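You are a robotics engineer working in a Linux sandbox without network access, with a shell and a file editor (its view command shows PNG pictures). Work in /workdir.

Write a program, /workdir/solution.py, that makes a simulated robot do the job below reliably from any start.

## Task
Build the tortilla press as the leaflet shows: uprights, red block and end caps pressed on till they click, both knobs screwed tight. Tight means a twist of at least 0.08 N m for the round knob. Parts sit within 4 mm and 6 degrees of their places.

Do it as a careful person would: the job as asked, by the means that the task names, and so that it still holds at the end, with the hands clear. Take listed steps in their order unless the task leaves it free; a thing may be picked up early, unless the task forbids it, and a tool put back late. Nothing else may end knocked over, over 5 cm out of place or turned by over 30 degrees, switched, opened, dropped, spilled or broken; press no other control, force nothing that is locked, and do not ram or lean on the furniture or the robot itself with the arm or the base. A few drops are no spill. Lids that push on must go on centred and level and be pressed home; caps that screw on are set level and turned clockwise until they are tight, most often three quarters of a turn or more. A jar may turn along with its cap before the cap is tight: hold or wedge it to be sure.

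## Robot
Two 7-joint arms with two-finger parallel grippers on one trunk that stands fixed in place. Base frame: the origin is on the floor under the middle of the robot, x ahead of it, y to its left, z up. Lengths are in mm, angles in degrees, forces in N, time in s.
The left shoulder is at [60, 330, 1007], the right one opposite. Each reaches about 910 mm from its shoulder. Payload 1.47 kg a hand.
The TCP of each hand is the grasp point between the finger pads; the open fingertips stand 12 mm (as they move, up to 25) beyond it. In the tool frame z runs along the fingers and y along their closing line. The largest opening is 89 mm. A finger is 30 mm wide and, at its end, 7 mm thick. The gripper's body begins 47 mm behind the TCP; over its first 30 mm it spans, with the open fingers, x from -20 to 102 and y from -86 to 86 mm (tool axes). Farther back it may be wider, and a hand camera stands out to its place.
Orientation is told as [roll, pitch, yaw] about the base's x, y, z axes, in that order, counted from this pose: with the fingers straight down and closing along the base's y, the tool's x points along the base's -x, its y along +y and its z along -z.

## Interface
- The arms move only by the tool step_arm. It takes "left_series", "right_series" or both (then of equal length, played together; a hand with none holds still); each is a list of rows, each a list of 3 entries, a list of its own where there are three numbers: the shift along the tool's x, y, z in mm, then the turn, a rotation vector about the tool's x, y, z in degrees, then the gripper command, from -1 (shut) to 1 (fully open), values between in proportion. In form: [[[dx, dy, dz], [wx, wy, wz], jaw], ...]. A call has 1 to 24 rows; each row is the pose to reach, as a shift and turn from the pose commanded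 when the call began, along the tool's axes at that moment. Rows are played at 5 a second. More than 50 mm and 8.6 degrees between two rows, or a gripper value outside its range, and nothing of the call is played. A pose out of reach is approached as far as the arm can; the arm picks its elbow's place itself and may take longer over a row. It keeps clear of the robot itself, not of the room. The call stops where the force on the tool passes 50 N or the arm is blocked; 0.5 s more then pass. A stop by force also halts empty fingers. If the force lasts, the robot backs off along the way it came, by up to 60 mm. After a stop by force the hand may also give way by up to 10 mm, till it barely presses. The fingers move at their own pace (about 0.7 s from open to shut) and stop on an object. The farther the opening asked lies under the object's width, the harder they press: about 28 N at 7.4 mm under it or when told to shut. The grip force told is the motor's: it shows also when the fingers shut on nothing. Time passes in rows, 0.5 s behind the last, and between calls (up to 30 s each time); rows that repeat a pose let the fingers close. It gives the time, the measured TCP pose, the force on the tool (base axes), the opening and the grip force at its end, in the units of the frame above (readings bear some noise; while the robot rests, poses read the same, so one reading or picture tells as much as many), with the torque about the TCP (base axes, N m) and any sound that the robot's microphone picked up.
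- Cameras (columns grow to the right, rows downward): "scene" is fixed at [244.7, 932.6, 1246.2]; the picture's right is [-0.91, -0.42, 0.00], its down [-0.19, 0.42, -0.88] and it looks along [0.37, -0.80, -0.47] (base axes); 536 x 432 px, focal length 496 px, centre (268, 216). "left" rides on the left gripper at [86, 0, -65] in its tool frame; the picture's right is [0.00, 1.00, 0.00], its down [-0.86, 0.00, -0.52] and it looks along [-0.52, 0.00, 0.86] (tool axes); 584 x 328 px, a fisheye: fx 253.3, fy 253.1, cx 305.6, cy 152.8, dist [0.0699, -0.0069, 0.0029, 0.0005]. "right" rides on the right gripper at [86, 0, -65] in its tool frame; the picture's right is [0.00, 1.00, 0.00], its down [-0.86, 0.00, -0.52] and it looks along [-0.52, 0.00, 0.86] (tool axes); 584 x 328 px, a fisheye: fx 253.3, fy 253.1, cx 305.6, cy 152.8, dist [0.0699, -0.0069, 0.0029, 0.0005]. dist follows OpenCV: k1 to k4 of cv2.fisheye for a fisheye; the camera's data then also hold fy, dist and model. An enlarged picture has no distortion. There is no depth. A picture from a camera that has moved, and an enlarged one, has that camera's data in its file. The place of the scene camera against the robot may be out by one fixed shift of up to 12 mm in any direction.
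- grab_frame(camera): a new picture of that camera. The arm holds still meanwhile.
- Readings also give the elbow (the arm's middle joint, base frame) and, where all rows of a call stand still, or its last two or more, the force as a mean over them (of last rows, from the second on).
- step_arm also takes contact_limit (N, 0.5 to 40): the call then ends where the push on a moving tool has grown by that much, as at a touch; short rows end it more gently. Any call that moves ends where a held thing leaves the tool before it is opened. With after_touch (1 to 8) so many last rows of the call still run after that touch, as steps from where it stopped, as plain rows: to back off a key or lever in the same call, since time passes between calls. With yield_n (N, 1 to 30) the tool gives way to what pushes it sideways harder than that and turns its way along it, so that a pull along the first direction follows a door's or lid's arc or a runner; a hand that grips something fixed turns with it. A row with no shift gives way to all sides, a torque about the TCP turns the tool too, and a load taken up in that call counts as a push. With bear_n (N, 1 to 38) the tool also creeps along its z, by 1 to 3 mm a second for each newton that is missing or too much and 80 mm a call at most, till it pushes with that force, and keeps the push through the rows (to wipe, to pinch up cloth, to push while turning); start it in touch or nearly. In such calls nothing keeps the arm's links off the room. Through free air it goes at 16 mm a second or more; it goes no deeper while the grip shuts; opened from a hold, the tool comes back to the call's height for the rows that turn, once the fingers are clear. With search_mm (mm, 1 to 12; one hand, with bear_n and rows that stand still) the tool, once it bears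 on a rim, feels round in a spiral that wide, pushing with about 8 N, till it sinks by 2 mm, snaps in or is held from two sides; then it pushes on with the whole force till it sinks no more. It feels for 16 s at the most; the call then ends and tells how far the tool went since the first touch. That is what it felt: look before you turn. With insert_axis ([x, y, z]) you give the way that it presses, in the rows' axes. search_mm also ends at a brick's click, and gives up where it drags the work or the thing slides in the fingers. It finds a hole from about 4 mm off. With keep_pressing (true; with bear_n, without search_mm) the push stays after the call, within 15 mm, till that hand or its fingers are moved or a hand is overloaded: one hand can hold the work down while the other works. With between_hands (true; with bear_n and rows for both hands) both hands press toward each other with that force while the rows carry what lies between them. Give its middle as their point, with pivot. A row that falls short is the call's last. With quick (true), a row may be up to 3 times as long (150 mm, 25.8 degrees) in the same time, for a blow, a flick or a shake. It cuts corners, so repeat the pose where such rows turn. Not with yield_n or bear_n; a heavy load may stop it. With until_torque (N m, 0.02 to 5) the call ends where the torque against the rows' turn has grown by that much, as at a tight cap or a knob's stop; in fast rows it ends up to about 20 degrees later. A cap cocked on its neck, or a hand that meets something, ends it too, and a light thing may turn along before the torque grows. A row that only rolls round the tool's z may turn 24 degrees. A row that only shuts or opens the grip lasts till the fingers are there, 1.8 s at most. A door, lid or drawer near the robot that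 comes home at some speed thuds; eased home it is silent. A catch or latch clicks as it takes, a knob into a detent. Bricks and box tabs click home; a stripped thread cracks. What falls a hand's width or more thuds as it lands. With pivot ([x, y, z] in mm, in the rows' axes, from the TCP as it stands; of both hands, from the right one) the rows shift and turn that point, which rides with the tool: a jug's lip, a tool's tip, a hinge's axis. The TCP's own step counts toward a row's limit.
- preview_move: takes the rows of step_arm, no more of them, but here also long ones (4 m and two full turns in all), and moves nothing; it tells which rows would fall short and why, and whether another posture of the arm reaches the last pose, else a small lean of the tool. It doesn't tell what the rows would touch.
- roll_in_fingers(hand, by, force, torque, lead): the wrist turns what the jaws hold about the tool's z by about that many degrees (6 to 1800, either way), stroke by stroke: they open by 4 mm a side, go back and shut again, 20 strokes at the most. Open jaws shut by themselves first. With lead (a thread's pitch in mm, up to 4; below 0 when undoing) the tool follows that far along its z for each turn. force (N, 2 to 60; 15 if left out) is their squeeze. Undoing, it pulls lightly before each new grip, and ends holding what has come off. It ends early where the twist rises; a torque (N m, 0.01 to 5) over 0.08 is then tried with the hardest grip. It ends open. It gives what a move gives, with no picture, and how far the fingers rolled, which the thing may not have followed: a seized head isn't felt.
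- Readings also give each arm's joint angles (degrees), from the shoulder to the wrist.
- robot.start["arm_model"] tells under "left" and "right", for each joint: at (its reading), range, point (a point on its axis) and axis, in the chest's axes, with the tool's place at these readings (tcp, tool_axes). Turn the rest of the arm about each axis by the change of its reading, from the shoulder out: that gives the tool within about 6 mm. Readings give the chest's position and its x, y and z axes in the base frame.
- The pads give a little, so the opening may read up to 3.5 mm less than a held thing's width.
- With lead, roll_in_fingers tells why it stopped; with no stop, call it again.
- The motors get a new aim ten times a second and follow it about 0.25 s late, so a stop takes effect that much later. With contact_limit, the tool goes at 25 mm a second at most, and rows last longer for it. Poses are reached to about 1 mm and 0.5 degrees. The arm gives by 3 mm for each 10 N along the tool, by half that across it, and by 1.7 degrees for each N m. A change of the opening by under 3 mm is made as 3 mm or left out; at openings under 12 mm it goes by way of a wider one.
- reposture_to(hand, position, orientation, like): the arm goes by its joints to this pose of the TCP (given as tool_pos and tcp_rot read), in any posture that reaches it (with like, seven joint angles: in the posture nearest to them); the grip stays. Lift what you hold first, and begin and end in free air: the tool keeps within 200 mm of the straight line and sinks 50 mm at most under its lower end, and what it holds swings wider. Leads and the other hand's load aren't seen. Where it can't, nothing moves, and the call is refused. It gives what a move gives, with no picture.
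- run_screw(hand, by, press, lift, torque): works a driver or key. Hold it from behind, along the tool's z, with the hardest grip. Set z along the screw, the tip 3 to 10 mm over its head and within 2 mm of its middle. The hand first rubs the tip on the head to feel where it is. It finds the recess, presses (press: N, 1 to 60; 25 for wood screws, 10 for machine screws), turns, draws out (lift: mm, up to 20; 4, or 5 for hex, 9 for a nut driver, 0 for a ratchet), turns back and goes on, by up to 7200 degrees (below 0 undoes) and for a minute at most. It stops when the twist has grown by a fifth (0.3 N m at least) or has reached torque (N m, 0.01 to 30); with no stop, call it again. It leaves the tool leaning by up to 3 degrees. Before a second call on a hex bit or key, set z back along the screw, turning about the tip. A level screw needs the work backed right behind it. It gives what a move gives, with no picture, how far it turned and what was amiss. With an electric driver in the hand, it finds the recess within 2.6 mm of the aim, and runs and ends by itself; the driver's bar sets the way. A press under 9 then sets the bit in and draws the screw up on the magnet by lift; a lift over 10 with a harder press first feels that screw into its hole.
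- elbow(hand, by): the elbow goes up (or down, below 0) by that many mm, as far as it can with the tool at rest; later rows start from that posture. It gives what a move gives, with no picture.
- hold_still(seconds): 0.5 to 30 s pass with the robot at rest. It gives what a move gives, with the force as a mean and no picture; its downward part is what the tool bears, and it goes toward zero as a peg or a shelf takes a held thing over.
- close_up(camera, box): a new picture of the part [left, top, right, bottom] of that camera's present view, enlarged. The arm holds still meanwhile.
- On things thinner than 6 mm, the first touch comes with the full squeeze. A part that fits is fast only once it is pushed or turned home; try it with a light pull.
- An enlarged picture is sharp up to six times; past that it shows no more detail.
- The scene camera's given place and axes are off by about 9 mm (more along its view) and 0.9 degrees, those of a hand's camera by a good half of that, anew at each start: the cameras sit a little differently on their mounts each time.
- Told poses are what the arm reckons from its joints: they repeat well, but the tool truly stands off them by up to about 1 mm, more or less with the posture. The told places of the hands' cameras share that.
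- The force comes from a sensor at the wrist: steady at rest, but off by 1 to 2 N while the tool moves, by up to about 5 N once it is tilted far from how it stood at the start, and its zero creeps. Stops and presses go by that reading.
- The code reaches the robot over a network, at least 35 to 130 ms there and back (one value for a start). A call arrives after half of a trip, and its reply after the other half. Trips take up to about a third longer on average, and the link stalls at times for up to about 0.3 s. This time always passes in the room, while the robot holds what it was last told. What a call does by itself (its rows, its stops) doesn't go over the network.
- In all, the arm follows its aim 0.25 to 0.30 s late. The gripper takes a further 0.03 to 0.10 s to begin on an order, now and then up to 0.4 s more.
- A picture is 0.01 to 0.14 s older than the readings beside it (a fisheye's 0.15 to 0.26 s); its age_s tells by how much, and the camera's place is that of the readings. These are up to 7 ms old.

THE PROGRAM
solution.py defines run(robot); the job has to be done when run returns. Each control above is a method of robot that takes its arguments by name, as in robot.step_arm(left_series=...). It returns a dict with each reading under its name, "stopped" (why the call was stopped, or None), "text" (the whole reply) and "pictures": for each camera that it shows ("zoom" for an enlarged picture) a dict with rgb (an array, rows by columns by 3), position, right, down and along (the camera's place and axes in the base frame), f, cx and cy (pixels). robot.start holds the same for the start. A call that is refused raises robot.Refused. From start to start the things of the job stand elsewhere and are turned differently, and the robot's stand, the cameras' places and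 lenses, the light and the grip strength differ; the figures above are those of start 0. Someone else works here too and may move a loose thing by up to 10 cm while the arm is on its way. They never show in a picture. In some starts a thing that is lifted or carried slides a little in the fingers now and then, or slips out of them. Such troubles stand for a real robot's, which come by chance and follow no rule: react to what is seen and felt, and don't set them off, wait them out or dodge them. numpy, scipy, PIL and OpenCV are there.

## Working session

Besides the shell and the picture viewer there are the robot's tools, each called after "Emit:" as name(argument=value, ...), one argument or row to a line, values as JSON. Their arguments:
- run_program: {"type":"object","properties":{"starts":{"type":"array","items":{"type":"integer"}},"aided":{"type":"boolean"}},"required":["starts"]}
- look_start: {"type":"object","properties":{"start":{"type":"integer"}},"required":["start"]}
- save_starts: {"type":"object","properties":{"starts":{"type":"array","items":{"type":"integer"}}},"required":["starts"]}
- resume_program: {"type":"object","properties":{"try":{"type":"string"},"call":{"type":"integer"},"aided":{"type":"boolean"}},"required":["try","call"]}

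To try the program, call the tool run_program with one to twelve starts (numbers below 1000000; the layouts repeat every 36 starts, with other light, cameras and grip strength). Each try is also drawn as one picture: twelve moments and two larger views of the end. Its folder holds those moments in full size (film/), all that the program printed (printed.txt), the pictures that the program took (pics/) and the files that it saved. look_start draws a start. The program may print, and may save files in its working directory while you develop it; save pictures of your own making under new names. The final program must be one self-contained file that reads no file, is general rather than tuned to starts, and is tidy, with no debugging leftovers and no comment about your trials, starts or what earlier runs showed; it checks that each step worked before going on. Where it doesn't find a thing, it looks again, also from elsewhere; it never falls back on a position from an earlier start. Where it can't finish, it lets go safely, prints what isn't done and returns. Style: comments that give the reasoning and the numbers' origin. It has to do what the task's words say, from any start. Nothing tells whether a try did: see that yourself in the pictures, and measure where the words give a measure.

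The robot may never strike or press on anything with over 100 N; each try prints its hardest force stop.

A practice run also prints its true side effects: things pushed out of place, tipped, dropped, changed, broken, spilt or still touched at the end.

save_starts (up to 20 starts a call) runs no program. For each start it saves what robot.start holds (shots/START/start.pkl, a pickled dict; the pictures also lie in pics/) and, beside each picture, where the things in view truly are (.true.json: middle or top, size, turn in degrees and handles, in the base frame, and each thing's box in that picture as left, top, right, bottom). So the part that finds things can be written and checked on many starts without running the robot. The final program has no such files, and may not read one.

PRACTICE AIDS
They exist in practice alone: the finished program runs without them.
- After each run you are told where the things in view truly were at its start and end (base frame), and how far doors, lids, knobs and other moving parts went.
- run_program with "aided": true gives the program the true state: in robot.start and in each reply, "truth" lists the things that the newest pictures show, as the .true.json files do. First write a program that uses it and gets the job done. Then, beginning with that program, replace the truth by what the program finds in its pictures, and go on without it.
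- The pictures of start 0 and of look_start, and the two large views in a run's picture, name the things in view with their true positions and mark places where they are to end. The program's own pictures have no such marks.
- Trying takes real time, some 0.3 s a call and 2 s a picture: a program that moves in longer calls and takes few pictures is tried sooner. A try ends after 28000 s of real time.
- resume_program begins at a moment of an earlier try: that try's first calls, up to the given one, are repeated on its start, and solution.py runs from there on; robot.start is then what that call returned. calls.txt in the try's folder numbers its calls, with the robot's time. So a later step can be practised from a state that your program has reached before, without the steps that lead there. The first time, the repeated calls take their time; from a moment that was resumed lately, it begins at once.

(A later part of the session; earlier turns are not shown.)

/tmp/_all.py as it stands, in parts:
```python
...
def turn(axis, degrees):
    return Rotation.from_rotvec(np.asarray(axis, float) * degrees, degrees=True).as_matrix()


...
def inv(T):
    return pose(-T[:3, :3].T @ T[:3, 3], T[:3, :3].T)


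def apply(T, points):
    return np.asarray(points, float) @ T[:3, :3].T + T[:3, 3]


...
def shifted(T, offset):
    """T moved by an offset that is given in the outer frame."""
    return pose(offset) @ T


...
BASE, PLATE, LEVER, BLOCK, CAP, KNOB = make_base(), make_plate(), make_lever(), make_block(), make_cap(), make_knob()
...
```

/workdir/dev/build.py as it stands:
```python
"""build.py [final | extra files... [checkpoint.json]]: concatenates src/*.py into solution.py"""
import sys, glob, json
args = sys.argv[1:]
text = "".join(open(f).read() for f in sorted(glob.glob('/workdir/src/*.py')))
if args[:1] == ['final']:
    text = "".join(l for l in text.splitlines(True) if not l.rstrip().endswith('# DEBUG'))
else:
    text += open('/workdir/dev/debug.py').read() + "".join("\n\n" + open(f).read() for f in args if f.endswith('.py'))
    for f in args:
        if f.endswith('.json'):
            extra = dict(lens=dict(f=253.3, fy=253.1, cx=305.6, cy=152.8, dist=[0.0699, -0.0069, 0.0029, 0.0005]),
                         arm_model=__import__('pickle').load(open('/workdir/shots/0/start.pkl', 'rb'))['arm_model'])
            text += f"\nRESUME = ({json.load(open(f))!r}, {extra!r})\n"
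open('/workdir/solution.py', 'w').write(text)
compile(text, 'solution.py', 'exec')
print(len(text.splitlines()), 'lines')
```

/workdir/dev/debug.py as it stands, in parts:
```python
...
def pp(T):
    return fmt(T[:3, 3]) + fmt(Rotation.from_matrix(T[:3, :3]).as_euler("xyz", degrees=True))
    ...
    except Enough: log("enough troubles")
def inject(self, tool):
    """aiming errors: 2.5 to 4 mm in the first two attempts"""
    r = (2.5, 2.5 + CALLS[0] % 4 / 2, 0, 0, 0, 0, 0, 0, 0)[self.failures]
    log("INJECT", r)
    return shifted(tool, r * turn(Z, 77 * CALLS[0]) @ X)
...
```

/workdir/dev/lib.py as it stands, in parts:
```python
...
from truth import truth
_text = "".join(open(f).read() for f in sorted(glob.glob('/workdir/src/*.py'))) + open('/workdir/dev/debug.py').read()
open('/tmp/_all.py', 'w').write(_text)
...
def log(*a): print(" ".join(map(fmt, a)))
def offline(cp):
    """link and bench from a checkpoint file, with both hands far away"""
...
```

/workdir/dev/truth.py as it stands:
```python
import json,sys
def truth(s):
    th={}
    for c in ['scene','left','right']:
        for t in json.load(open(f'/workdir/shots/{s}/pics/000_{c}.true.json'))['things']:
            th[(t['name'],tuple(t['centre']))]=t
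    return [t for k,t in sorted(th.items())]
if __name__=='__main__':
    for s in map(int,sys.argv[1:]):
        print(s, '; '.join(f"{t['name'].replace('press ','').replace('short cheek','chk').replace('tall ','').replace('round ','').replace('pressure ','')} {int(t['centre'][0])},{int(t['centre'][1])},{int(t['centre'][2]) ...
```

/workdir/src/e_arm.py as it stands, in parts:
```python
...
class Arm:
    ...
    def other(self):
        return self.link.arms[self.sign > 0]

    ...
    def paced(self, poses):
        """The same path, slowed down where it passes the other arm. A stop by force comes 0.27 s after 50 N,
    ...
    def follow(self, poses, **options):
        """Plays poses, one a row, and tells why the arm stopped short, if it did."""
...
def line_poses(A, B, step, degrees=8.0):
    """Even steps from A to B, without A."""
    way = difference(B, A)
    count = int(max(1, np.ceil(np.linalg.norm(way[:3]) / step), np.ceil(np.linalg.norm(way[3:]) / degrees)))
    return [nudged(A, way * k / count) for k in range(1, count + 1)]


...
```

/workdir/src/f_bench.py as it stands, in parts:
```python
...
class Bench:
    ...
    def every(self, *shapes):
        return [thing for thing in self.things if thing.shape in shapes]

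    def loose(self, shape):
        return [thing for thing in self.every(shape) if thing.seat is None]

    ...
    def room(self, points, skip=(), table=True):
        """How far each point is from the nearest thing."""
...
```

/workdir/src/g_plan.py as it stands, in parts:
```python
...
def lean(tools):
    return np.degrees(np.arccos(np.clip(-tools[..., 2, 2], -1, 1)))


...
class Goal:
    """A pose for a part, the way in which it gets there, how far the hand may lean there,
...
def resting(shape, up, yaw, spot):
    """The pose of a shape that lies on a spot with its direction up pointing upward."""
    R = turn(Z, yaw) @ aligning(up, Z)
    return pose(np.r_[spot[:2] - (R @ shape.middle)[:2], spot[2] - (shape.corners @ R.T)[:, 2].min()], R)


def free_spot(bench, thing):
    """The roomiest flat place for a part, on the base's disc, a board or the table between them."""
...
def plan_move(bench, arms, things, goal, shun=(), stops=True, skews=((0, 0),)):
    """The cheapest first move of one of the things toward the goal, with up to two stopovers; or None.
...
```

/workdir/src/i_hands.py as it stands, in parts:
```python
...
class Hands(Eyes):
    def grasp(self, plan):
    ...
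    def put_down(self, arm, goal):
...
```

```bash
cd /workdir; python3 - <<'E'
s=open('dev/debug.py').read()
s=s[:s.index('def inject(')]+'''TOPPLED = []
def topple_plan(bench, arms, lever, sign):
    spot = free_spot(bench, lever)
    poses = [resting(LEVER, turn(X, sign * 57) @ Z, yaw, spot + 4 * Z) for yaw in range(0, 360, 30)]
    poses = [T for T in poses if bench.room(apply(T, LEVER.samples[::2, :3]), [lever]).min() > 3]
    plans = [p for p in (plan_move(bench, arms, [lever], Goal(T), stops=False) for T in poses) if p]
    return min(plans, key=lambda p: p.cost, default=None)
def topple(self, shape):
    """test set-up: lays the lever on its side once, in three layouts"""
    near = [np.linalg.norm(self.centre[:2] - c) < 8 for c in ((578, 80), (606, 17), (608, 51))]
    if shape is not LEVER or TOPPLED or not any(near): return False
    TOPPLED.append(1)
    lever, = self.bench.loose(LEVER)
    plan = topple_plan(self.bench, self.arms, lever, (1, -1, 1)[near.index(True)])
    log("TOPPLE", plan and (plan.cost, pp(plan.goal.T)))
    if not plan: return False
    self.grasp(plan)
    plan.arm.follow([shifted(plan.arm.pose, up * Z) for up in (6, 12, 24, 45)])
    self.put_down(plan.arm, plan.goal)
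    return True
'''
open('dev/debug.py','w').write(s)
E
cat > /tmp/u4.py <<'E'
exec(open('/workdir/dev/lib.py').read())
os.chdir('/tmp')
for F in ('035_start3','036_start12','036_start16'):
    link,bench=offline(glob.glob(f'/workdir/runs/{F}/cp_*the_block.json')[0])
    lever,=bench.every(LEVER)
    for sign in (1,-1):
        p=topple_plan(bench,link.arms,lever,sign)
        print(F,sign,p and (p.arm.side,round(p.cost,1),p.width,pp(p.goal.T),round(float(lean(p.goal.T@inv(p.in_hand))))))
a=link.arms[0]; print(len(a.paced([])), len(a.paced(line_poses(a.pose,shifted(a.other.pose,200*Y),45))), len(line_poses(a.pose,shifted(a.other.pose,200*Y),45)))
E
python3 /tmp/u4.py; python3 dev/lint.py | tail; python3 dev/build.py; cat dev/t_smoke.py | head -20
```

```text
035_start3 1 ('right', np.float64(3.6), np.int64(30), '[523.2 -325.5 774.3][-57 0 180]', 57)
035_start3 -1 ('right', np.float64(3.9), np.int64(30), '[523.2 -325.5 774.3][57 0 0]', 57)
036_start12 1 ('right', np.float64(3.7), np.int64(30), '[512.6 -375.3 774.4][-57 0 180]', 57)
036_start12 -1 ('right', np.float64(3.7), np.int64(30), '[512.6 -375.3 774.4][57 0 0]', 57)
036_start16 1 ('right', np.float64(3.7), np.int64(30), '[520.8 -326.9 774.1][-57 0 180]', 57)
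036_start16 -1 ('right', np.float64(3.7), np.int64(30), '[520.8 -326.9 774.1][57 0 0]', 57)
  paced left after call 829 858.95 -53.64 16.86
0 86 38
undefined []
unused defs []
unused globals []
unused attrs set()
2802 lines; lengths over 120/130/140: [0, 0, 0]
['for shape in KIT:   # a part that is taken to lie elsewhere might be run into, o']
3020 lines
exec(open('/workdir/dev/lib.py').read())
link,bench=offline(sorted(glob.glob('runs/029_start15/cp_*taken_plate*'))[2])
L,R=link.arms
def put(arm,p,r,q,o):
    link.last=dict(link.last); link.last.update({arm.side+'_tool_pos':p,arm.side+'_tcp_rot':r,arm.side+'_joint angles':q,arm.side+'_opening':o})
    link.last[arm.side+'_elbow']=apply(arm.links(np.array(q,float))[3],arm.model['point'][3])
    if arm.held: arm.held.T=arm.pose@arm.in_hand
def call(name,**a):
    if name=='preview_move': return dict(text='ok')
    for arm in link.arms:
        rows=a.get(arm.side+'_series')
        if rows:
            T=arm.pose@pose(rows[-1][0],turn(rows[-1][1],1))
            steps=np.linalg.norm(np.diff([[0,0,0]]+[r[0] for r in rows],axis=0),axis=1)
            print('  ',arm.side,name,steps.round().astype(int).tolist(),'jaw',round(rows[0][2],2),pp(T))
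            q=arm.angles_for(T)
            put(arm,T[:3,3],Rotation.from_matrix(T[:3,:3]@DOWN).as_euler('xyz',degrees=True),q,arm.opening if arm.held else (rows[-1][2]+1)*44.4)
    return dict(stopped=None,text='')
link.call=call
b=Builder(link,bench)
```

Emit:
run_program(
  starts=[130,166,800732,39,48,52,46,87],
)

```text
start 130: the program ran to its end; ended at 2340 s after 1303 calls; force stops 0; side effects: none; picture: runs/044_start130/film.png
truly, at the start (base frame, mm): press base middle [576.0, -122.0, 757.0], turned 162.0 degrees; press plate middle [626.0, 318.0, 769.0], turned -158.0 degrees; press lever middle [528.0, -568.0, 768.0], turned -68.0 degrees; long pin middle [590.0, -350.0, 760.0], turned -87.0 degrees; short pin middle [585.0, -404.0, 760.0], turned -87.0 degrees; short cheek middle [462.0, 364.0, 757.0], turned 108.0 degrees; short cheek middle [433.0, 198.0, 759.0], turned -175.0 degrees; tall post middle [793.0, -423.0, 755.0], turned 49.0 degrees; tall post middle [736.0, -471.0, 759.0], turned -77.0 degrees; pressure block middle [761.0, 165.0, 756.0], turned -157.0 degrees; red end cap middle [465.0, -355.0, 760.0], turned -87.0 degrees; red end cap middle [468.0, -409.0, 760.0], turned -87.0 degrees; round knob middle [564.0, 156.0, 766.0], turned -161.0 degrees; round knob middle [439.0, 141.0, 766.0], turned 174.0 degrees; press lever board middle [585.0, -438.0, 750.0], turned -87.0 degrees; press plate board middle [590.0, 235.0, 750.0], turned -90.0 degrees
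truly, at the end (base frame, mm): press base middle [566.0, -67.0, 757.0], turned -97.0 degrees; press plate middle [568.0, -47.0, 793.0], turned -97.0 degrees; press lever middle [566.0, -61.0, 851.0], turned -97.0 degrees; long pin middle [575.0, 37.0, 800.0], turned -97.0 degrees; short pin middle [551.0, -172.0, 845.0], turned -97.0 degrees; short cheek middle [610.0, 33.0, 786.0], turned 83.0 degrees; short cheek middle [547.0, 41.0, 786.0], turned 83.0 degrees; tall post middle [528.0, -168.0, 808.0], turned 83.0 degrees; tall post middle [578.0, -174.0, 808.0], turned 83.0 degrees; pressure block middle [567.0, -54.0, 816.0], turned 83.0 degrees; red end cap middle [597.0, -178.0, 845.0], turned -97.0 degrees; red end cap middle [628.0, 30.0, 800.0], turned -97.0 degrees; round knob middle [580.0, 47.0, 874.0], turned -162.0 degrees; round knob middle [508.0, -107.0, 806.0], turned -111.0 degrees; press lever board middle [585.0, -438.0, 750.0], turned -87.0 degrees; press plate board middle [590.0, 235.0, 750.0], turned -90.0 degrees
The press is built.

start 166: the program ran to its end; ended at 2508 s after 1401 calls; force stops 1, the hardest at 82 N; side effects: none; picture: runs/044_start166/film.png
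truly, at the start (base frame, mm): press base middle [576.0, -122.0, 757.0], turned 162.0 degrees; press plate middle [626.0, 318.0, 769.0], turned -158.0 degrees; press lever middle [528.0, -568.0, 768.0], turned -68.0 degrees; long pin middle [590.0, -350.0, 760.0], turned -87.0 degrees; short pin middle [585.0, -404.0, 760.0], turned -87.0 degrees; short cheek middle [462.0, 364.0, 757.0], turned 108.0 degrees; short cheek middle [433.0, 198.0, 759.0], turned -175.0 degrees; tall post middle [793.0, -423.0, 755.0], turned 49.0 degrees; tall post middle [736.0, -471.0, 759.0], turned -77.0 degrees; pressure block middle [761.0, 165.0, 756.0], turned -157.0 degrees; red end cap middle [465.0, -355.0, 760.0], turned -87.0 degrees; red end cap middle [468.0, -409.0, 760.0], turned -87.0 degrees; round knob middle [564.0, 156.0, 766.0], turned -161.0 degrees; round knob middle [439.0, 141.0, 766.0], turned 174.0 degrees; press lever board middle [585.0, -438.0, 750.0], turned -87.0 degrees; press plate board middle [590.0, 235.0, 750.0], turned -90.0 degrees
truly, at the end (base frame, mm): press base middle [574.0, -68.0, 757.0], turned -96.0 degrees; press plate middle [577.0, -44.0, 793.0], turned -97.0 degrees; press lever middle [575.0, -60.0, 851.0], turned -96.0 degrees; long pin middle [583.0, 38.0, 800.0], turned -96.0 degrees; short pin middle [560.0, -171.0, 845.0], turned -96.0 degrees; short cheek middle [617.0, 33.0, 786.0], turned 84.0 degrees; short cheek middle [553.0, 40.0, 786.0], turned 84.0 degrees; tall post middle [538.0, -170.0, 808.0], turned 84.0 degrees; tall post middle [588.0, -175.0, 808.0], turned 84.0 degrees; pressure block middle [576.0, -51.0, 816.0], turned 86.0 degrees; red end cap middle [635.0, 32.0, 800.0], turned -96.0 degrees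; red end cap middle [606.0, -176.0, 845.0], turned -96.0 degrees; round knob middle [586.0, 49.0, 874.0], turned -157.0 degrees; round knob middle [517.0, -105.0, 806.0], turned -120.0 degrees; press lever board middle [585.0, -438.0, 750.0], turned -87.0 degrees; press plate board middle [594.0, 236.0, 750.0], turned -90.0 degrees
the second post: the post did not click
Warning, at 933 s: step_arm was stopped by force
The press is built.

start 800732: the program ran to its end; ended at 2545 s after 1438 calls; force stops 0; side effects: none; picture: runs/044_start800732/film.png
truly, at the start (base frame, mm): press base middle [574.0, -27.0, 757.0], turned 88.0 degrees; press plate middle [603.0, 410.0, 769.0], turned 12.0 degrees; press lever middle [551.0, -500.0, 768.0], turned 50.0 degrees; long pin middle [597.0, -299.0, 760.0], turned -90.0 degrees; short pin middle [590.0, -353.0, 760.0], turned -90.0 degrees; short cheek middle [453.0, 431.0, 754.0], turned -63.0 degrees; short cheek middle [417.0, 282.0, 756.0], turned -1.0 degrees; tall post middle [791.0, -332.0, 749.0], turned 19.0 degrees; tall post middle [713.0, -225.0, 749.0], turned -109.0 degrees; pressure block middle [680.0, 198.0, 769.0], turned 0.0 degrees; red end cap middle [472.0, -298.0, 760.0], turned -90.0 degrees; red end cap middle [472.0, -352.0, 760.0], turned -90.0 degrees; round knob middle [501.0, 269.0, 766.0], turned -103.0 degrees; round knob middle [684.0, 281.0, 766.0], turned -14.0 degrees; press plate board middle [590.0, 285.0, 750.0], turned -90.0 degrees; press lever board middle [588.0, -387.0, 750.0], turned -90.0 degrees
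truly, at the end (base frame, mm): press base middle [560.0, -19.0, 757.0], turned -84.0 degrees; press plate middle [558.0, 5.0, 793.0], turned -84.0 degrees; press lever middle [559.0, -12.0, 851.0], turned -83.0 degrees; long pin middle [546.0, 86.0, 800.0], turned -84.0 degrees; short pin middle [569.0, -124.0, 845.0], turned -84.0 degrees; short cheek middle [581.0, 89.0, 786.0], turned 96.0 degrees; short cheek middle [517.0, 82.0, 786.0], turned 96.0 degrees; tall post middle [547.0, -126.0, 808.0], turned 96.0 degrees; tall post middle [597.0, -120.0, 808.0], turned 96.0 degrees; pressure block middle [559.0, -3.0, 816.0], turned -85.0 degrees; red end cap middle [599.0, 92.0, 800.0], turned -84.0 degrees; red end cap middle [615.0, -119.0, 845.0], turned -84.0 degrees; round knob middle [547.0, 97.0, 874.0], turned -100.0 degrees; round knob middle [513.0, -68.0, 806.0], turned -63.0 degrees; press lever board middle [587.0, -387.0, 750.0], turned -90.0 degrees; press plate board middle [590.0, 285.0, 750.0], turned -90.0 degrees
the lever: the right arm cannot get to its place
the plate's knob: the left arm cannot get to its place
The press is built.

start 39: the program ran to its end; ended at 2687 s after 1467 calls; force stops 0; side effects: none; picture: runs/044_start39/film.png
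truly, at the start (base frame, mm): press base middle [578.0, 80.0, 757.0], turned -6.0 degrees; press plate middle [610.0, 499.0, 769.0], turned 35.0 degrees; press lever middle [510.0, -434.0, 766.0], turned 142.0 degrees; long pin middle [599.0, -197.0, 760.0], turned -90.0 degrees; short pin middle [592.0, -251.0, 760.0], turned -90.0 degrees; short cheek middle [414.0, 483.0, 756.0], turned -4.0 degrees; short cheek middle [411.0, 355.0, 757.0], turned -4.0 degrees; tall post middle [738.0, -310.0, 759.0], turned -61.0 degrees; tall post middle [654.0, -132.0, 749.0], turned -78.0 degrees; pressure block middle [670.0, 294.0, 769.0], turned -2.0 degrees; red end cap middle [474.0, -197.0, 760.0], turned -90.0 degrees; red end cap middle [474.0, -251.0, 760.0], turned -90.0 degrees; round knob middle [635.0, 346.0, 766.0], turned 12.0 degrees; round knob middle [470.0, 322.0, 766.0], turned 114.0 degrees; press plate board middle [583.0, 385.0, 750.0], turned -92.0 degrees; cork rest middle [670.0, 294.0, 758.0], turned -92.0 degrees
truly, at the end (base frame, mm): press base middle [565.0, 73.0, 757.0], turned -84.0 degrees; press plate middle [563.0, 96.0, 793.0], turned -85.0 degrees; press lever middle [564.0, 80.0, 851.0], turned -84.0 degrees; long pin middle [552.0, 178.0, 800.0], turned -83.0 degrees; short pin middle [573.0, -32.0, 845.0], turned -85.0 degrees; short cheek middle [587.0, 181.0, 786.0], turned 96.0 degrees; short cheek middle [523.0, 175.0, 786.0], turned 95.0 degrees; tall post middle [601.0, -29.0, 808.0], turned 96.0 degrees; tall post middle [551.0, -34.0, 808.0], turned 96.0 degrees; pressure block middle [564.0, 88.0, 816.0], turned -86.0 degrees; red end cap middle [619.0, -28.0, 845.0], turned -85.0 degrees; red end cap middle [605.0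, 184.0, 800.0], turned -83.0 degrees; round knob middle [552.0, 189.0, 874.0], turned 9.0 degrees; round knob middle [516.0, 24.0, 806.0], turned -145.0 degrees; press plate board middle [583.0, 385.0, 750.0], turned -92.0 degrees; press lever board middle [590.0, -285.0, 750.0], turned -90.0 degrees
The press is built.

start 48: the program ran to its end; ended at 2453 s after 1345 calls; force stops 0; side effects: none; picture: runs/044_start48/film.png
truly, at the start (base frame, mm): press base middle [606.0, 17.0, 757.0], turned -177.0 degrees; press plate middle [665.0, 443.0, 769.0], turned 172.0 degrees; press lever middle [551.0, -462.0, 768.0], turned 89.0 degrees; long pin middle [587.0, -246.0, 760.0], turned -89.0 degrees; short pin middle [580.0, -300.0, 760.0], turned -89.0 degrees; short cheek middle [542.0, 246.0, 759.0], turned -112.0 degrees; short cheek middle [416.0, 381.0, 756.0], turned 0.0 degrees; tall post middle [668.0, -305.0, 759.0], turned -171.0 degrees; tall post middle [818.0, -300.0, 749.0], turned -17.0 degrees; pressure block middle [680.0, 248.0, 769.0], turned 0.0 degrees; red end cap middle [462.0, -247.0, 760.0], turned -89.0 degrees; red end cap middle [462.0, -301.0, 760.0], turned -89.0 degrees; round knob middle [452.0, 247.0, 766.0], turned -46.0 degrees; round knob middle [498.0, 318.0, 766.0], turned 170.0 degrees; press plate board middle [590.0, 335.0, 750.0], turned -90.0 degrees; cork rest middle [680.0, 248.0, 758.0], turned -90.0 degrees
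truly, at the end (base frame, mm): press base middle [559.0, -20.0, 757.0], turned -91.0 degrees; press plate middle [559.0, 1.0, 793.0], turned -92.0 degrees; press lever middle [560.0, -14.0, 851.0], turned -91.0 degrees; long pin middle [558.0, 84.0, 800.0], turned -91.0 degrees; short pin middle [554.0, -126.0, 845.0], turned -91.0 degrees; short cheek middle [593.0, 85.0, 786.0], turned 89.0 degrees; short cheek middle [529.0, 86.0, 786.0], turned 89.0 degrees; tall post middle [582.0, -125.0, 808.0], turned 89.0 degrees; tall post middle [532.0, -124.0, 808.0], turned 89.0 degrees; pressure block middle [559.0, -6.0, 816.0], turned -92.0 degrees; red end cap middle [600.0, -126.0, 845.0], turned -91.0 degrees; red end cap middle [611.0, 83.0, 800.0], turned -91.0 degrees; round knob middle [504.0, -65.0, 806.0], turned -109.0 degrees; round knob middle [561.0, 95.0, 874.0], turned 174.0 degrees; press lever board middle [579.0, -334.0, 750.0], turned -89.0 degrees; press plate board middle [590.0, 335.0, 750.0], turned -90.0 degrees
The press is built.

start 52: the program ran to its end; ended at 2408 s after 1334 calls; force stops 1, the hardest at 50 N; side effects: none; picture: runs/044_start52/film.png
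truly, at the start (base frame, mm): press base middle [608.0, 51.0, 757.0], turned 83.0 degrees; press plate middle [666.0, 428.0, 769.0], turned -4.0 degrees; press lever middle [481.0, -415.0, 768.0], turned -75.0 degrees; long pin middle [603.0, -202.0, 760.0], turned -93.0 degrees; short pin middle [594.0, -256.0, 760.0], turned -93.0 degrees; short cheek middle [469.0, 505.0, 759.0], turned -103.0 degrees; short cheek middle [418.0, 449.0, 757.0], turned -18.0 degrees; tall post middle [783.0, -331.0, 756.0], turned 56.0 degrees; tall post middle [805.0, -216.0, 755.0], turned 64.0 degrees; pressure block middle [565.0, 295.0, 766.0], turned 176.0 degrees; red end cap middle [478.0, -196.0, 760.0], turned -93.0 degrees; red end cap middle [476.0, -250.0, 760.0], turned -93.0 degrees; round knob middle [513.0, 375.0, 766.0], turned 37.0 degrees; round knob middle [516.0, 459.0, 766.0], turned -99.0 degrees; press lever board middle [590.0, -290.0, 750.0], turned -93.0 degrees; press plate board middle [590.0, 385.0, 750.0], turned -90.0 degrees
truly, at the end (base frame, mm): press base middle [572.0, 23.0, 757.0], turned -86.0 degrees; press plate middle [571.0, 44.0, 793.0], turned -86.0 degrees; press lever middle [572.0, 29.0, 851.0], turned -85.0 degrees; long pin middle [561.0, 127.0, 800.0], turned -86.0 degrees; short pin middle [577.0, -83.0, 845.0], turned -85.0 degrees; short cheek middle [532.0, 125.0, 786.0], turned 94.0 degrees; short cheek middle [596.0, 130.0, 786.0], turned 94.0 degrees; tall post middle [605.0, -80.0, 808.0], turned 95.0 degrees; tall post middle [555.0, -84.0, 808.0], turned 95.0 degrees; pressure block middle [571.0, 36.0, 816.0], turned -87.0 degrees; red end cap middle [623.0, -79.0, 845.0], turned -85.0 degrees; red end cap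 middle [614.0, 131.0, 800.0], turned -86.0 degrees; round knob middle [523.0, -27.0, 806.0], turned 63.0 degrees; round knob middle [563.0, 138.0, 874.0], turned -100.0 degrees; press plate board middle [590.0, 385.0, 750.0], turned -90.0 degrees; press lever board middle [590.0, -290.0, 750.0], turned -93.0 degrees
Warning, at 1866 s: roll_in_fingers was stopped by force
The press is built.

start 46: the program ran to its end; ended at 2455 s after 1365 calls; force stops 0; side effects: none; picture: runs/044_start46/film.png
truly, at the start (base frame, mm): press base middle [556.0, 14.0, 757.0], turned -50.0 degrees; press plate middle [602.0, 362.0, 769.0], turned 1.0 degrees; press lever middle [518.0, -454.0, 768.0], turned -120.0 degrees; long pin middle [549.0, -247.0, 760.0], turned -90.0 degrees; short pin middle [542.0, -301.0, 760.0], turned -90.0 degrees; short cheek middle [435.0, 457.0, 757.0], turned -109.0 degrees; short cheek middle [599.0, 474.0, 755.0], turned 73.0 degrees; tall post middle [579.0, -199.0, 755.0], turned 82.0 degrees; tall post middle [732.0, -330.0, 756.0], turned 138.0 degrees; pressure block middle [652.0, 246.0, 769.0], turned 1.0 degrees; red end cap middle [424.0, -247.0, 760.0], turned -90.0 degrees; red end cap middle [424.0, -301.0, 760.0], turned -90.0 degrees; round knob middle [408.0, 265.0, 766.0], turned 9.0 degrees; round knob middle [404.0, 379.0, 766.0], turned -47.0 degrees; press plate board middle [560.0, 332.0, 750.0], turned -89.0 degrees; cork rest middle [652.0, 246.0, 758.0], turned -89.0 degrees
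truly, at the end (base frame, mm): press base middle [573.0, 22.0, 757.0], turned -86.0 degrees; press plate middle [571.0, 42.0, 793.0], turned -86.0 degrees; press lever middle [573.0, 27.0, 851.0], turned -85.0 degrees; long pin middle [562.0, 125.0, 800.0], turned -86.0 degrees; short pin middle [579.0, -84.0, 845.0], turned -86.0 degrees; short cheek middle [597.0, 129.0, 786.0], turned 94.0 degrees; short cheek middle [533.0, 124.0, 786.0], turned 94.0 degrees; tall post middle [606.0, -81.0, 808.0], turned 95.0 degrees; tall post middle [556.0, -85.0, 808.0], turned 94.0 degrees; pressure block middle [571.0, 35.0, 816.0], turned -86.0 degrees; red end cap middle [625.0, -81.0, 845.0], turned -86.0 degrees; red end cap middle [615.0, 129.0, 800.0], turned -86.0 degrees; round knob middle [523.0, -29.0, 806.0], turned 115.0 degrees; round knob middle [564.0, 137.0, 874.0], turned -40.0 degrees; press lever board middle [540.0, -335.0, 750.0], turned -90.0 degrees; press plate board middle [560.0, 332.0, 750.0], turned -89.0 degrees
the plate: the plate slipped out of the fingers
The press is built.

start 87: the program ran to its end; ended at 2781 s after 1498 calls; force stops 0; side effects: none; picture: runs/044_start87/film.png
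truly, at the start (base frame, mm): press base middle [668.0, 83.0, 757.0], turned 6.0 degrees; press plate middle [682.0, 415.0, 769.0], turned 0.0 degrees; press lever middle [710.0, -425.0, 767.0], turned 59.0 degrees; long pin middle [644.0, -194.0, 760.0], turned -89.0 degrees; short pin middle [638.0, -248.0, 760.0], turned -89.0 degrees; short cheek middle [480.0, 331.0, 759.0], turned -166.0 degrees; short cheek middle [467.0, 465.0, 757.0], turned -25.0 degrees; tall post middle [841.0, -270.0, 755.0], turned -76.0 degrees; tall post middle [670.0, -141.0, 755.0], turned 82.0 degrees; pressure block middle [650.0, 291.0, 766.0], turned -170.0 degrees; red end cap middle [519.0, -196.0, 760.0], turned -89.0 degrees; red end cap middle [520.0, -250.0, 760.0], turned -89.0 degrees; round knob middle [535.0, 503.0, 766.0], turned -12.0 degrees; round knob middle [854.0, 353.0, 756.0], turned -90.0 degrees; press plate board middle [640.0, 385.0, 750.0], turned -90.0 degrees; cork rest middle [730.0, 298.0, 758.0], turned -90.0 degrees
truly, at the end (base frame, mm): press base middle [565.0, 70.0, 757.0], turned -85.0 degrees; press plate middle [564.0, 92.0, 793.0], turned -85.0 degrees; press lever middle [565.0, 76.0, 851.0], turned -85.0 degrees; long pin middle [554.0, 174.0, 800.0], turned -85.0 degrees; short pin middle [571.0, -35.0, 845.0], turned -85.0 degrees; short cheek middle [588.0, 178.0, 786.0], turned 95.0 degrees; short cheek middle [524.0, 172.0, 786.0], turned 94.0 degrees; tall post middle [599.0, -32.0, 808.0], turned 95.0 degrees; tall post middle [549.0, -36.0, 808.0], turned 95.0 degrees; pressure block middle [565.0, 85.0, 816.0], turned -86.0 degrees; red end cap middle [617.0, -32.0, 845.0], turned -85.0 degrees; red end cap middle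 [607.0, 178.0, 800.0], turned 95.0 degrees; round knob middle [517.0, 21.0, 806.0], turned -109.0 degrees; round knob middle [556.0, 185.0, 874.0], turned 119.0 degrees; press plate board middle [640.0, 385.0, 750.0], turned -90.0 degrees; press lever board middle [636.0, -282.0, 750.0], turned -89.0 degrees
the long pin's cap: the cap slipped out of the fingers
the plate's knob: the knob does not go onto its stud
The press is built.
```

```bash
cd /workdir; F=runs/044_start166; n=$(grep -n "passed its limit" $F/calls_log.txt | head -1 | cut -d: -f1); sed -n "$((n-14)),$((n+5))p" $F/calls_log.txt | cut -c1-330; echo; grep -n "TROUBLE" $F/log.txt
```

```text
#589 t=918.3 step_arm {'right_series': 2} r p=[539.9, -170.9, 905.3] r=[0.3, 0.1, -97.0] F=[-0.7, -2.0, 15.0] M=[-0.1, 0.22, -0.02] o=0.0 g=22.5 q=[1, 11, 18, 115, -4, 54, -62]
#590 t=919.3 step_arm {'right_series': 2} r p=[539.9, -170.9, 905.3] r=[0.5, 0.2, -97.0] F=[-0.8, -2.0, 17.7] M=[-0.04, 0.2, -0.04] o=0.0 g=21.8 q=[1, 11, 18, 115, -4, 54, -62]
#591 t=920.3 step_arm {'right_series': 2} r p=[540.1, -171.0, 905.3] r=[0.6, 0.2, -97.0] F=[-1.1, -2.2, 19.0] M=[-0.06, 0.21, -0.02] o=0.0 g=21.7 q=[1, 11, 18, 115, -4, 54, -62]
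#592 t=921.3 step_arm {'right_series': 2} r p=[540.3, -171.1, 905.2] r=[0.7, 0.2, -97.0] F=[-1.4, -3.2, 21.9] M=[-0.08, 0.21, 0.0] o=0.0 g=22.1 q=[1, 11, 18, 115, -4, 54, -62]
#593 t=922.3 step_arm {'right_series': 2} r p=[540.3, -171.2, 905.2] r=[0.8, 0.3, -97.0] F=[-1.3, -2.2, 23.0] M=[-0.07, 0.23, -0.04] o=0.0 g=21.6 q=[1, 11, 18, 115, -4, 54, -62]
#594 t=923.3 step_arm {'right_series': 2} r p=[540.5, -171.6, 905.1] r=[0.9, 0.3, -97.0] F=[-1.0, -2.2, 24.5] M=[-0.1, 0.3, -0.03] o=0.0 g=21.9 q=[1, 11, 18, 115, -4, 54, -62]
#595 t=924.3 step_arm {'right_series': 2} r p=[540.6, -171.7, 905.0] r=[1.0, 0.3, -97.0] F=[-1.7, -3.1, 27.3] M=[-0.13, 0.25, -0.01] o=0.0 g=21.6 q=[1, 10, 18, 116, -4, 54, -62]
#596 t=925.3 step_arm {'right_series': 2} r p=[540.5, -171.9, 905.0] r=[1.1, 0.4, -97.0] F=[-1.6, -2.2, 28.6] M=[-0.08, 0.26, -0.05] o=0.0 g=21.8 q=[1, 10, 18, 116, -4, 53, -62]
#597 t=926.3 step_arm {'right_series': 2} r p=[540.1, -172.5, 904.5] r=[1.2, 0.3, -97.0] F=[-2.1, -3.5, 31.8] M=[-0.14, 0.27, -0.01] o=0.0 g=22.1 q=[1, 10, 18, 116, -4, 53, -62]
#598 t=927.4 step_arm {'right_series': 2} r p=[539.9, -172.6, 904.4] r=[1.3, 0.3, -97.0] F=[-2.1, -3.1, 33.4] M=[-0.13, 0.28, -0.03] o=0.0 g=22.3 q=[1, 10, 18, 116, -4, 53, -62]
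#599 t=928.4 step_arm {'right_series': 2} r p=[540.0, -172.8, 904.4] r=[1.3, 0.3, -97.0] F=[-2.2, -3.3, 34.7] M=[-0.15, 0.28, -0.03] o=0.0 g=21.9 q=[1, 10, 18, 116, -4, 53, -62]
#600 t=929.4 step_arm {'right_series': 2} r p=[539.6, -173.3, 904.2] r=[1.5, 0.3, -97.0] F=[-2.7, -4.0, 37.5] M=[-0.21, 0.28, 0.01] o=0.0 g=22.1 q=[1, 10, 18, 116, -4, 53, -62]
#601 t=930.4 step_arm {'right_series': 2} r p=[539.1, -175.1, 903.1] r=[1.5, 0.3, -97.0] F=[-2.8, -4.7, 37.1] M=[-0.24, 0.29, 0.0] o=0.0 g=22.5 q=[1, 10, 18, 117, -4, 52, -62]
#602 t=931.4 step_arm {'right_series': 2} r p=[538.7, -176.7, 901.4] r=[1.4, 0.2, -97.1] F=[-3.2, -6.4, 37.9] M=[-0.25, 0.31, 0.01] o=0.0 g=22.3 q=[1, 10, 18, 117, -4, 52, -62]
#603 t=932.6 step_arm {'right_series': 2} r p=[538.6, -177.4, 899.2] r=[1.2, 0.3, -97.1] F=[0.8, -0.3, -1.2] M=[0.04, 0.12, -0.02] o=0.0 g=22.3 q=[0, 10, 18, 117, -4, 52, -62] || heard: snap | stops so far: 1, the hardest at 82 N | stopped in row 2 (right hand): the force on the tool passed its limit at 82 N (the readings are fr
#604 t=933.4 step_arm {'right_series': 1} r p=[538.5, -177.7, 934.1] r=[1.3, 0.3, -97.1] F=[0.8, 0.2, -0.6] M=[-0.04, 0.11, 0.0] o=0.0 g=22.8 q=[0, 7, 18, 114, -3, 57, -63] || stops so far: 1, the hardest at 82 N
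#605 t=933.4 preview_move {'left_series': 24} || every row is in reach
#606 t=938.7 step_arm {'left_series': 22} l p=[579.9, 298.0, 928.5] r=[0.0, -15.3, -158.0] F=[0.4, 1.1, -0.3] M=[-0.18, 0.08, 0.03] o=88.8 g=0.0 q=[1, 23, 0, 92, 6, 80, 21] || stops so far: 1, the hardest at 82 N
#607 t=939.8 hold_still {'seconds': 0.5} || stops so far: 1, the hardest at 82 N
#608 t=939.8 close_up {'camera': 'left', 'box': [125, 12, 484, 28]}

238:TROUBLE the second post the post did not click
324:TROUBLE the block is not where it was
```

```bash
cd /workdir; for s in 39 48 52; do echo "== $s"; grep -A14 "^TOPPLE" runs/044_start$s/log.txt | grep -E "TOPPLE|inspect|plan|put down|grip|TROUBLE|pick fit" | cut -c1-200; grep -A40 "^TOPPLE" runs/044_start$s/log.txt | tail -26 | grep -E "inspect|plan|put down|grip|TROUBLE|pick fit|checkpoint" | cut -c1-200; done; grep -H "TROUBLE" runs/044_*/log.txt | cut -c1-200
```

```text
== 39
TOPPLE (3.89 [565.6 -325.8 773.9][-57 0 -150])
  pick fit 0.93 [0.9 -1.5 0.1 -1.8 1.9 0.2]
  grip 29.90 30 [-0.4 0 0.4 0 -0.2 -0.2]
  put down [0.2 -0.6 -3.3 0.2 0.1 0] [0.6 -0.8 0.2]
inspect lever 2 0.73 [570.4 -338.7 764.3][-89.7 0.2 -150] (16.78 32.70)
plan lever right 11.51 [552.9 -348.6 795][179.7 -0.2 30] 42.00 [566.2 -326.9 769.7][-38 0 -150]
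  pick fit 0.75 [-2 0.1 -3.6 3.1 3.3 -0.1]
  grip 26.40 26 [-0.2 -0.1 -0.7 0.1 0.2 0]
  put down [0 -0.4 1.1 0.1 0.2 0.2] [0.3 -0.8 -0.4]
inspect lever 2 0.74 [576 -339.6 766][-89.2 0.2 -149.6] (16.49 51.24)
plan lever right 11.50 [558.5 -349.5 796.8][179.2 -0.2 30.4] 42.00 [566.2 -326.9 769.7][-38 0 -150]
  pick fit 0.77 [-1.1 -1 -4.4 0 1.9 -0.1]
  grip 26.10 26 [0.3 0.2 0.4 0.3 0.3 -0.1]
  put down [0.2 -0.6 0.8 0 0.1 -0.1] [0.3 -1 -0.5]
inspect lever 2 0.75 [576.2 -339.8 765.9][-89.6 0.2 -149.1] (16.74 51.65)
plan lever right 11.50 [558.9 -349.9 796.7][179.6 -0.2 30.9] 42.00 [566.2 -326.9 769.7][-38 0 -150]
  pick fit 0.77 [-1.3 -1 -4.6 0.3 2.1 -0.1]
  grip 26.10 26 [0.6 -0.1 -0.2 -0.2 -0.1 0.1]
  put down [0 0.4 -1.8 -0.2 0.2 -0.2] [0.9 -0.8 1.5]
inspect lever 5 0.68 [562.8 -319 769.5][-30.3 0.3 -149.1] (8.65 7.80)
plan lever right 2.64 [551.9 -340 790.7][-149.7 -0.3 30.9] 46.00 True
  pick fit 0.77 [0.7 1.4 0.8 3.8 2.7 0]
  grip 30.40 30 [0.9 0.2 -0.6 0 0 0]
== checkpoint 931 taken lever t = 1506.40 MB 386 cpu 281 04:56
== 48
TOPPLE (3.67 [511.7 -375.2 774.2][57 0 0])
  pick fit 0.83 [-1.4 2.6 -0.4 -1.4 -0.6 0.1]
  grip 30.00 30 [0.2 -0.9 0.3 0 0 -0.1]
  put down [-0.5 0.3 -3.9 0.1 0.4 0.3] [-0.1 -1.3 -0.1]
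inspect lever 2 0.74 [508.1 -358.6 763.2][1.9 0.1 -1.1] (20.26 55.11)
plan lever right 2.01 [521.8 -359.7 787][-178 -14.8 -1.6] 46.00 True
  pick fit 0.88 [-0.4 -0.4 -4.1 -1.2 2 -0.1]
  grip 30.00 30 [-0.6 0.4 0.3 0.1 -0.1 -0.1]
== checkpoint 804 taken lever t = 1276.80 MB 370 cpu 287 04:52
== 52
TOPPLE (3.60 [521.6 -327.1 774.3][-57 0 180])
  pick fit 0.89 [0.4 0.3 -0.2 0.8 1.3 0.2]
  grip 30.00 30 [0.4 -0.6 0.1 0.2 -0.3 0.3]
  put down [0.3 -1.1 -3.3 -0.1 -0.2 -0.4] [-0.4 0.7 -2.1]
inspect lever 2 0.72 [523.1 -342 765.4][-89.5 0.2 -180] (17.43 32.52)
plan lever right 10.63 [523 -341.7 796.2][179.5 -0.2 0] 42.00 [521.6 -328.3 770.1][-38 0 180]
  pick fit 0.84 [1.5 -0.5 -2.3 -2.5 1.8 0]
  grip 26.50 26 [-0.1 0 0.3 0.1 0 0]
  put down [0.3 0.4 -0.4 -0.3 0.5 -0.2] [0 -0.2 1.1]
inspect lever 2 0.75 [520.9 -312.8 763.1][1 0.1 -178.5] (17.04 39.03)
plan lever right 1.37 [520.8 -312.3 787.8][179 -0.1 1.5] 46.00 True
  pick fit 0.84 [-0.2 0.3 -0.1 1 0.2 0]
  grip 30.00 30 [-0.3 -0.5 -0.5 0 -0.1 0]
== checkpoint 846 taken lever t = 1343.70 MB 372 cpu 277 04:54
== checkpoint 881 the lever t = 1393.90 MB 372 cpu 282 04:55
plan short pin right 5.16 [538.7 -254 782.2][-178.2 -14.7 -3.2] 36.00 True
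runs/044_start130/log.txt:TROUBLE the fingers did not close on the long pin
runs/044_start166/log.txt:TROUBLE the second post the post did not click
runs/044_start166/log.txt:TROUBLE the block is not where it was
runs/044_start39/log.txt:TROUBLE the cap is not where it was
runs/044_start46/log.txt:TROUBLE the plate the plate slipped out of the fingers
runs/044_start800732/log.txt:TROUBLE the fingers met something on the way to the cheek
runs/044_start800732/log.txt:TROUBLE the lever the right arm cannot get to its place
runs/044_start800732/log.txt:TROUBLE the plate's knob the left arm cannot get to its place
runs/044_start87/log.txt:TROUBLE the long pin's cap the cap slipped out of the fingers
runs/044_start87/log.txt:TROUBLE the plate's knob the knob does not go onto its stud
runs/044_start87/log.txt:TROUBLE the knob slipped out of the fingers
```

```bash
cd /workdir; F=runs/044_start166; sed -n 196,285p $F/log.txt | cut -c1-190
```

```text
  grip 36.00 36 [0.2 0.8 0.4 0.1 -0.4 -0.1]
== checkpoint 488 taken post t = 779.10 MB 366 cpu 184 04:40
  watch 1.35 [587.2 -84 904.2][180 15 60] [2.5 2.5 0.8 1.3 1.3 1.1]
  slid 0.93 0.93 [-0.6 -0.2 2.3 -0.2 0 -1.1]
  compare [0.7 0.5 -0.4 -0.9 -0.3 0.1] 0.94 host [0.8 0.1 0 0.1 0.1 0] 0.86
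  slid 0.88 0.90 [-0.6 -0.1 2.2 -0.3 0 -1.2]
  compare [1.3 -0.7 0.2 0.1 0.8 1.1] 0.83 host [-0.1 -0.4 2.6 0.1 0.3 0.4] 0.82
  slid 0.90 0.90 [-1 -0.8 1.7 -0.5 -0.1 -0.9]
  compare [0.7 0.2 -0.6 -0.5 0 0.1] 0.93 host [0.5 0.4 -0.5 0.1 0.2 0.1] 0.85
  slid 0.88 0.90 [-0.7 -0.1 2.1 -0.3 0 -1.1]
  compare [1.4 -0.9 0.3 0.2 1.1 1.3] 0.82 host [0 -0.3 2.8 0.1 0.3 0.4] 0.83
   advance 14.50 [-0.1 0.4 14.5] [0.7 -0.8 -0.5] [0.3 0.1 -0.3] False
   advance 12.50 [-0.3 0.4 13.2] [0.3 -0.7 0] [-0.1 0.1 -0.4] False
   advance 8 [-0.1 0.1 7.6] [-0.1 0.1 -0.2] [0.2 0.2 -0.2] False
   advance 0 [-0.1 0.4 7.3] [-0.1 0 -0.1] [-0.1 -0.4 1.4] True
   advance 14 [-0.3 -0.2 18.1] [0 0 0.3] [-0.3 0.2 -0.1] True
   squeeze [-0.3 0.2 -0.1] ([537.8 -169.6 907]) 0
   squeeze [-0.5 -0.4 2.4] ([537.8 -169.6 907]) 0
   squeeze [-0.9 -0.9 6.2] ([538.1 -169.6 907]) 0
   squeeze [-1.4 -1.8 7.9] ([538.6 -169.8 906.8]) 0
   squeeze [-1.7 -1.6 10.9] ([538.1 -169.4 906.8]) 0
   squeeze [-1.7 -1.5 13] ([538.6 -169.5 906.9]) 0
   squeeze [-2.1 -2 16.1] ([538.2 -169.5 906.8]) 0
   squeeze [-2.4 -2.4 18] ([538 -169.5 906.8]) 0
   squeeze [-2.7 -3.4 21.4] ([538.3 -169.5 906.8]) 0
   squeeze [-2.8 -2.5 22.7] ([538.3 -169.6 906.8]) 0
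   squeeze [-3.6 -3.8 26.5] ([538 -169.6 906.7]) 0
   squeeze [-3.2 -2.6 27.6] ([538.1 -169.7 906.7]) 0
   squeeze [-3.5 -2.4 30.7] ([537.5 -170.2 906.6]) 0
   squeeze [-3.3 -2.7 32.6] ([537.1 -170.3 906.5]) 0
   squeeze [-3.5 -3.4 34.6] ([536.8 -170.1 906.4]) 0
   squeeze [-3.3 -2.2 37.3] ([536.6 -170.3 906.3]) 0
   squeeze [-3.7 -2.9 39.8] ([536.6 -170.4 906.3]) 0
   squeeze [-2.8 -2 42.3] ([536.3 -170.5 906.2]) 0
   ease ([2.8 2.4 27])
   ease ([2.3 2.5 18.9])
   ease ([1.1 1.7 12.7])
   ease ([1.7 1.9 7.7])
   ease ([0.6 1.3 6.1])
   ease ([0.9 0.1 3.4])
   ease ([0.6 0.8 3.4])
   ease ([0.4 1 2.4])
TROUBLE the second post the post did not click
  press [0.1 -0.6 -0.5 0 -0.2 -0.2] 0.79 1
search post ((0.65 0.28) (0.65 0.24) (0.64 -0.64) (0.64 -0.60) (0.61 -0.41) (0.61 -0.36) (0.60 0.41) (0.59 -0.04))
unwind right [-48.7 55.5 95.7 116.1 -70.3 85.7 -67.4] False
  swing after call 565 z 981.10 848.80 other 449.32 room 2.67
search post ((0.74 -0.29) (0.74 -0.29) (0.66 -0.58) (0.66 -0.53) (0.64 -0.41) (0.64 -0.34) (0.57 0.07) (0.54 -0.45))
search post ((0.78 0.79) (0.78 -0.02) (0.66 -0.56) (0.66 -0.55) (0.64 -0.45) (0.64 -0.38) (0.56 0.12) (0.53 -0.42))
search post ((0.77 0.85) (0.77 0.00) (0.64 -0.44) (0.64 -0.36) (0.61 0.23) (0.61 0.22) (0.55 0.15) (0.55 0.01))
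inspect post 5 0.63 [538.3 -165.5 807.8][1.4 -7.8 -97.1] (4.65 7.96)
   advance 14 [-0.3 0.4 17.4] [0.1 0.2 -0.2] [0 0.2 0.7] True
   squeeze [0 0.2 0.7] ([537.6 -170.1 905.7]) 0
   squeeze [0.2 -0.5 3.5] ([537.7 -170.2 905.7]) 0
   squeeze [0.4 -0.9 4.4] ([538.2 -170.4 905.4]) 0
   squeeze [0.4 -0.9 5.9] ([538.6 -170.5 905.3]) 0
   squeeze [-1.1 -1.6 9.3] ([539.4 -170.7 905.4]) 0
   squeeze [-0.3 -0.7 10.2] ([539.4 -170.7 905.4]) 0
   squeeze [-1.6 -1.4 13.5] ([539.5 -170.8 905.4]) 0
   squeeze [-1.8 -1.6 15] ([539.9 -170.9 905.3]) 0
   squeeze [-1.9 -1.6 17.7] ([539.9 -170.9 905.3]) 0
   squeeze [-2.2 -1.8 19] ([540.1 -171 905.3]) 0
   squeeze [-2.5 -2.8 21.9] ([540.3 -171.1 905.2]) 0
   squeeze [-2.4 -1.8 23] ([540.3 -171.2 905.2]) 0
   squeeze [-2.1 -1.8 24.5] ([540.5 -171.6 905.1]) 0
   squeeze [-2.8 -2.7 27.3] ([540.6 -171.7 905]) 0
   squeeze [-2.7 -1.8 28.6] ([540.5 -171.9 905]) 0
   squeeze [-3.2 -3.1 31.8] ([540.1 -172.5 904.5]) 0
   squeeze [-3.2 -2.7 33.4] ([539.9 -172.6 904.4]) 0
   squeeze [-3.3 -2.9 34.7] ([540 -172.8 904.4]) 0
   squeeze [-3.8 -3.6 37.5] ([539.6 -173.3 904.2]) 0
   squeeze [-3.9 -4.3 37.1] ([539.1 -175.1 903.1]) 0
   squeeze [-4.3 -6 37.9] ([538.7 -176.7 901.4]) 0
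   squeeze [-0.3 0.1 -1.2] ([538.6 -177.4 899.2]) 1
== checkpoint 604 the second post t = 933.40 MB 366 cpu 208 04:43
plan plate left 2.62 [619.6 314.6 793.8][179.9 15.2 22.1] 60.00 True
  flat 0.78 0.78 [0 0 -0.2 -0.2 0 0]
  pick fit 0.78 [1.3 0.1 -0.2 0.1 -0.2 0.3]
  grip 44.00 44 [0 0 0.1 0.2 -0.4 0]
== checkpoint 616 taken plate t = 949.00 MB 366 cpu 208 04:44
  watch 0.50 [630.8 -130.1 935.3][180 30 -75] [0.3 0.3 0.5 0.4 0.3 0.2]
  paced right after call 621 338.47 28.22 28.22
  slid 0.72 0.72 [0.2 1.6 -1.1 -0.4 0.1 -0.1]
  compare [-0.2 0 -0.2 0 -0.9 0] 0.68 host [-0.5 -0.4 1.4 0 0.3 0.2] 0.93
  paced left after call 627 22.39 22.39 29.49
  slid 0.77 0.77 [0.1 1.8 -1.5 0.5 -0.3 0.1]
  compare [0 0.2 0.5 -0.7 -0.4 -0.1] 0.71 host [-0.5 -0.1 -0.1 -0.1 0 0.2] 0.90
   advance 34 [-0.1 0.2 34.5] [-0.1 0.3 0.2] [0 0.1 0] False
   advance 31 [-0.1 -0.3 31.2] [-0.2 0.2 0.2] [0.1 0.2 -0.1] False
   advance 28 [-0.4 -0.1 27.2] [0 0 0] [0.3 -0.1 0.3] False
```

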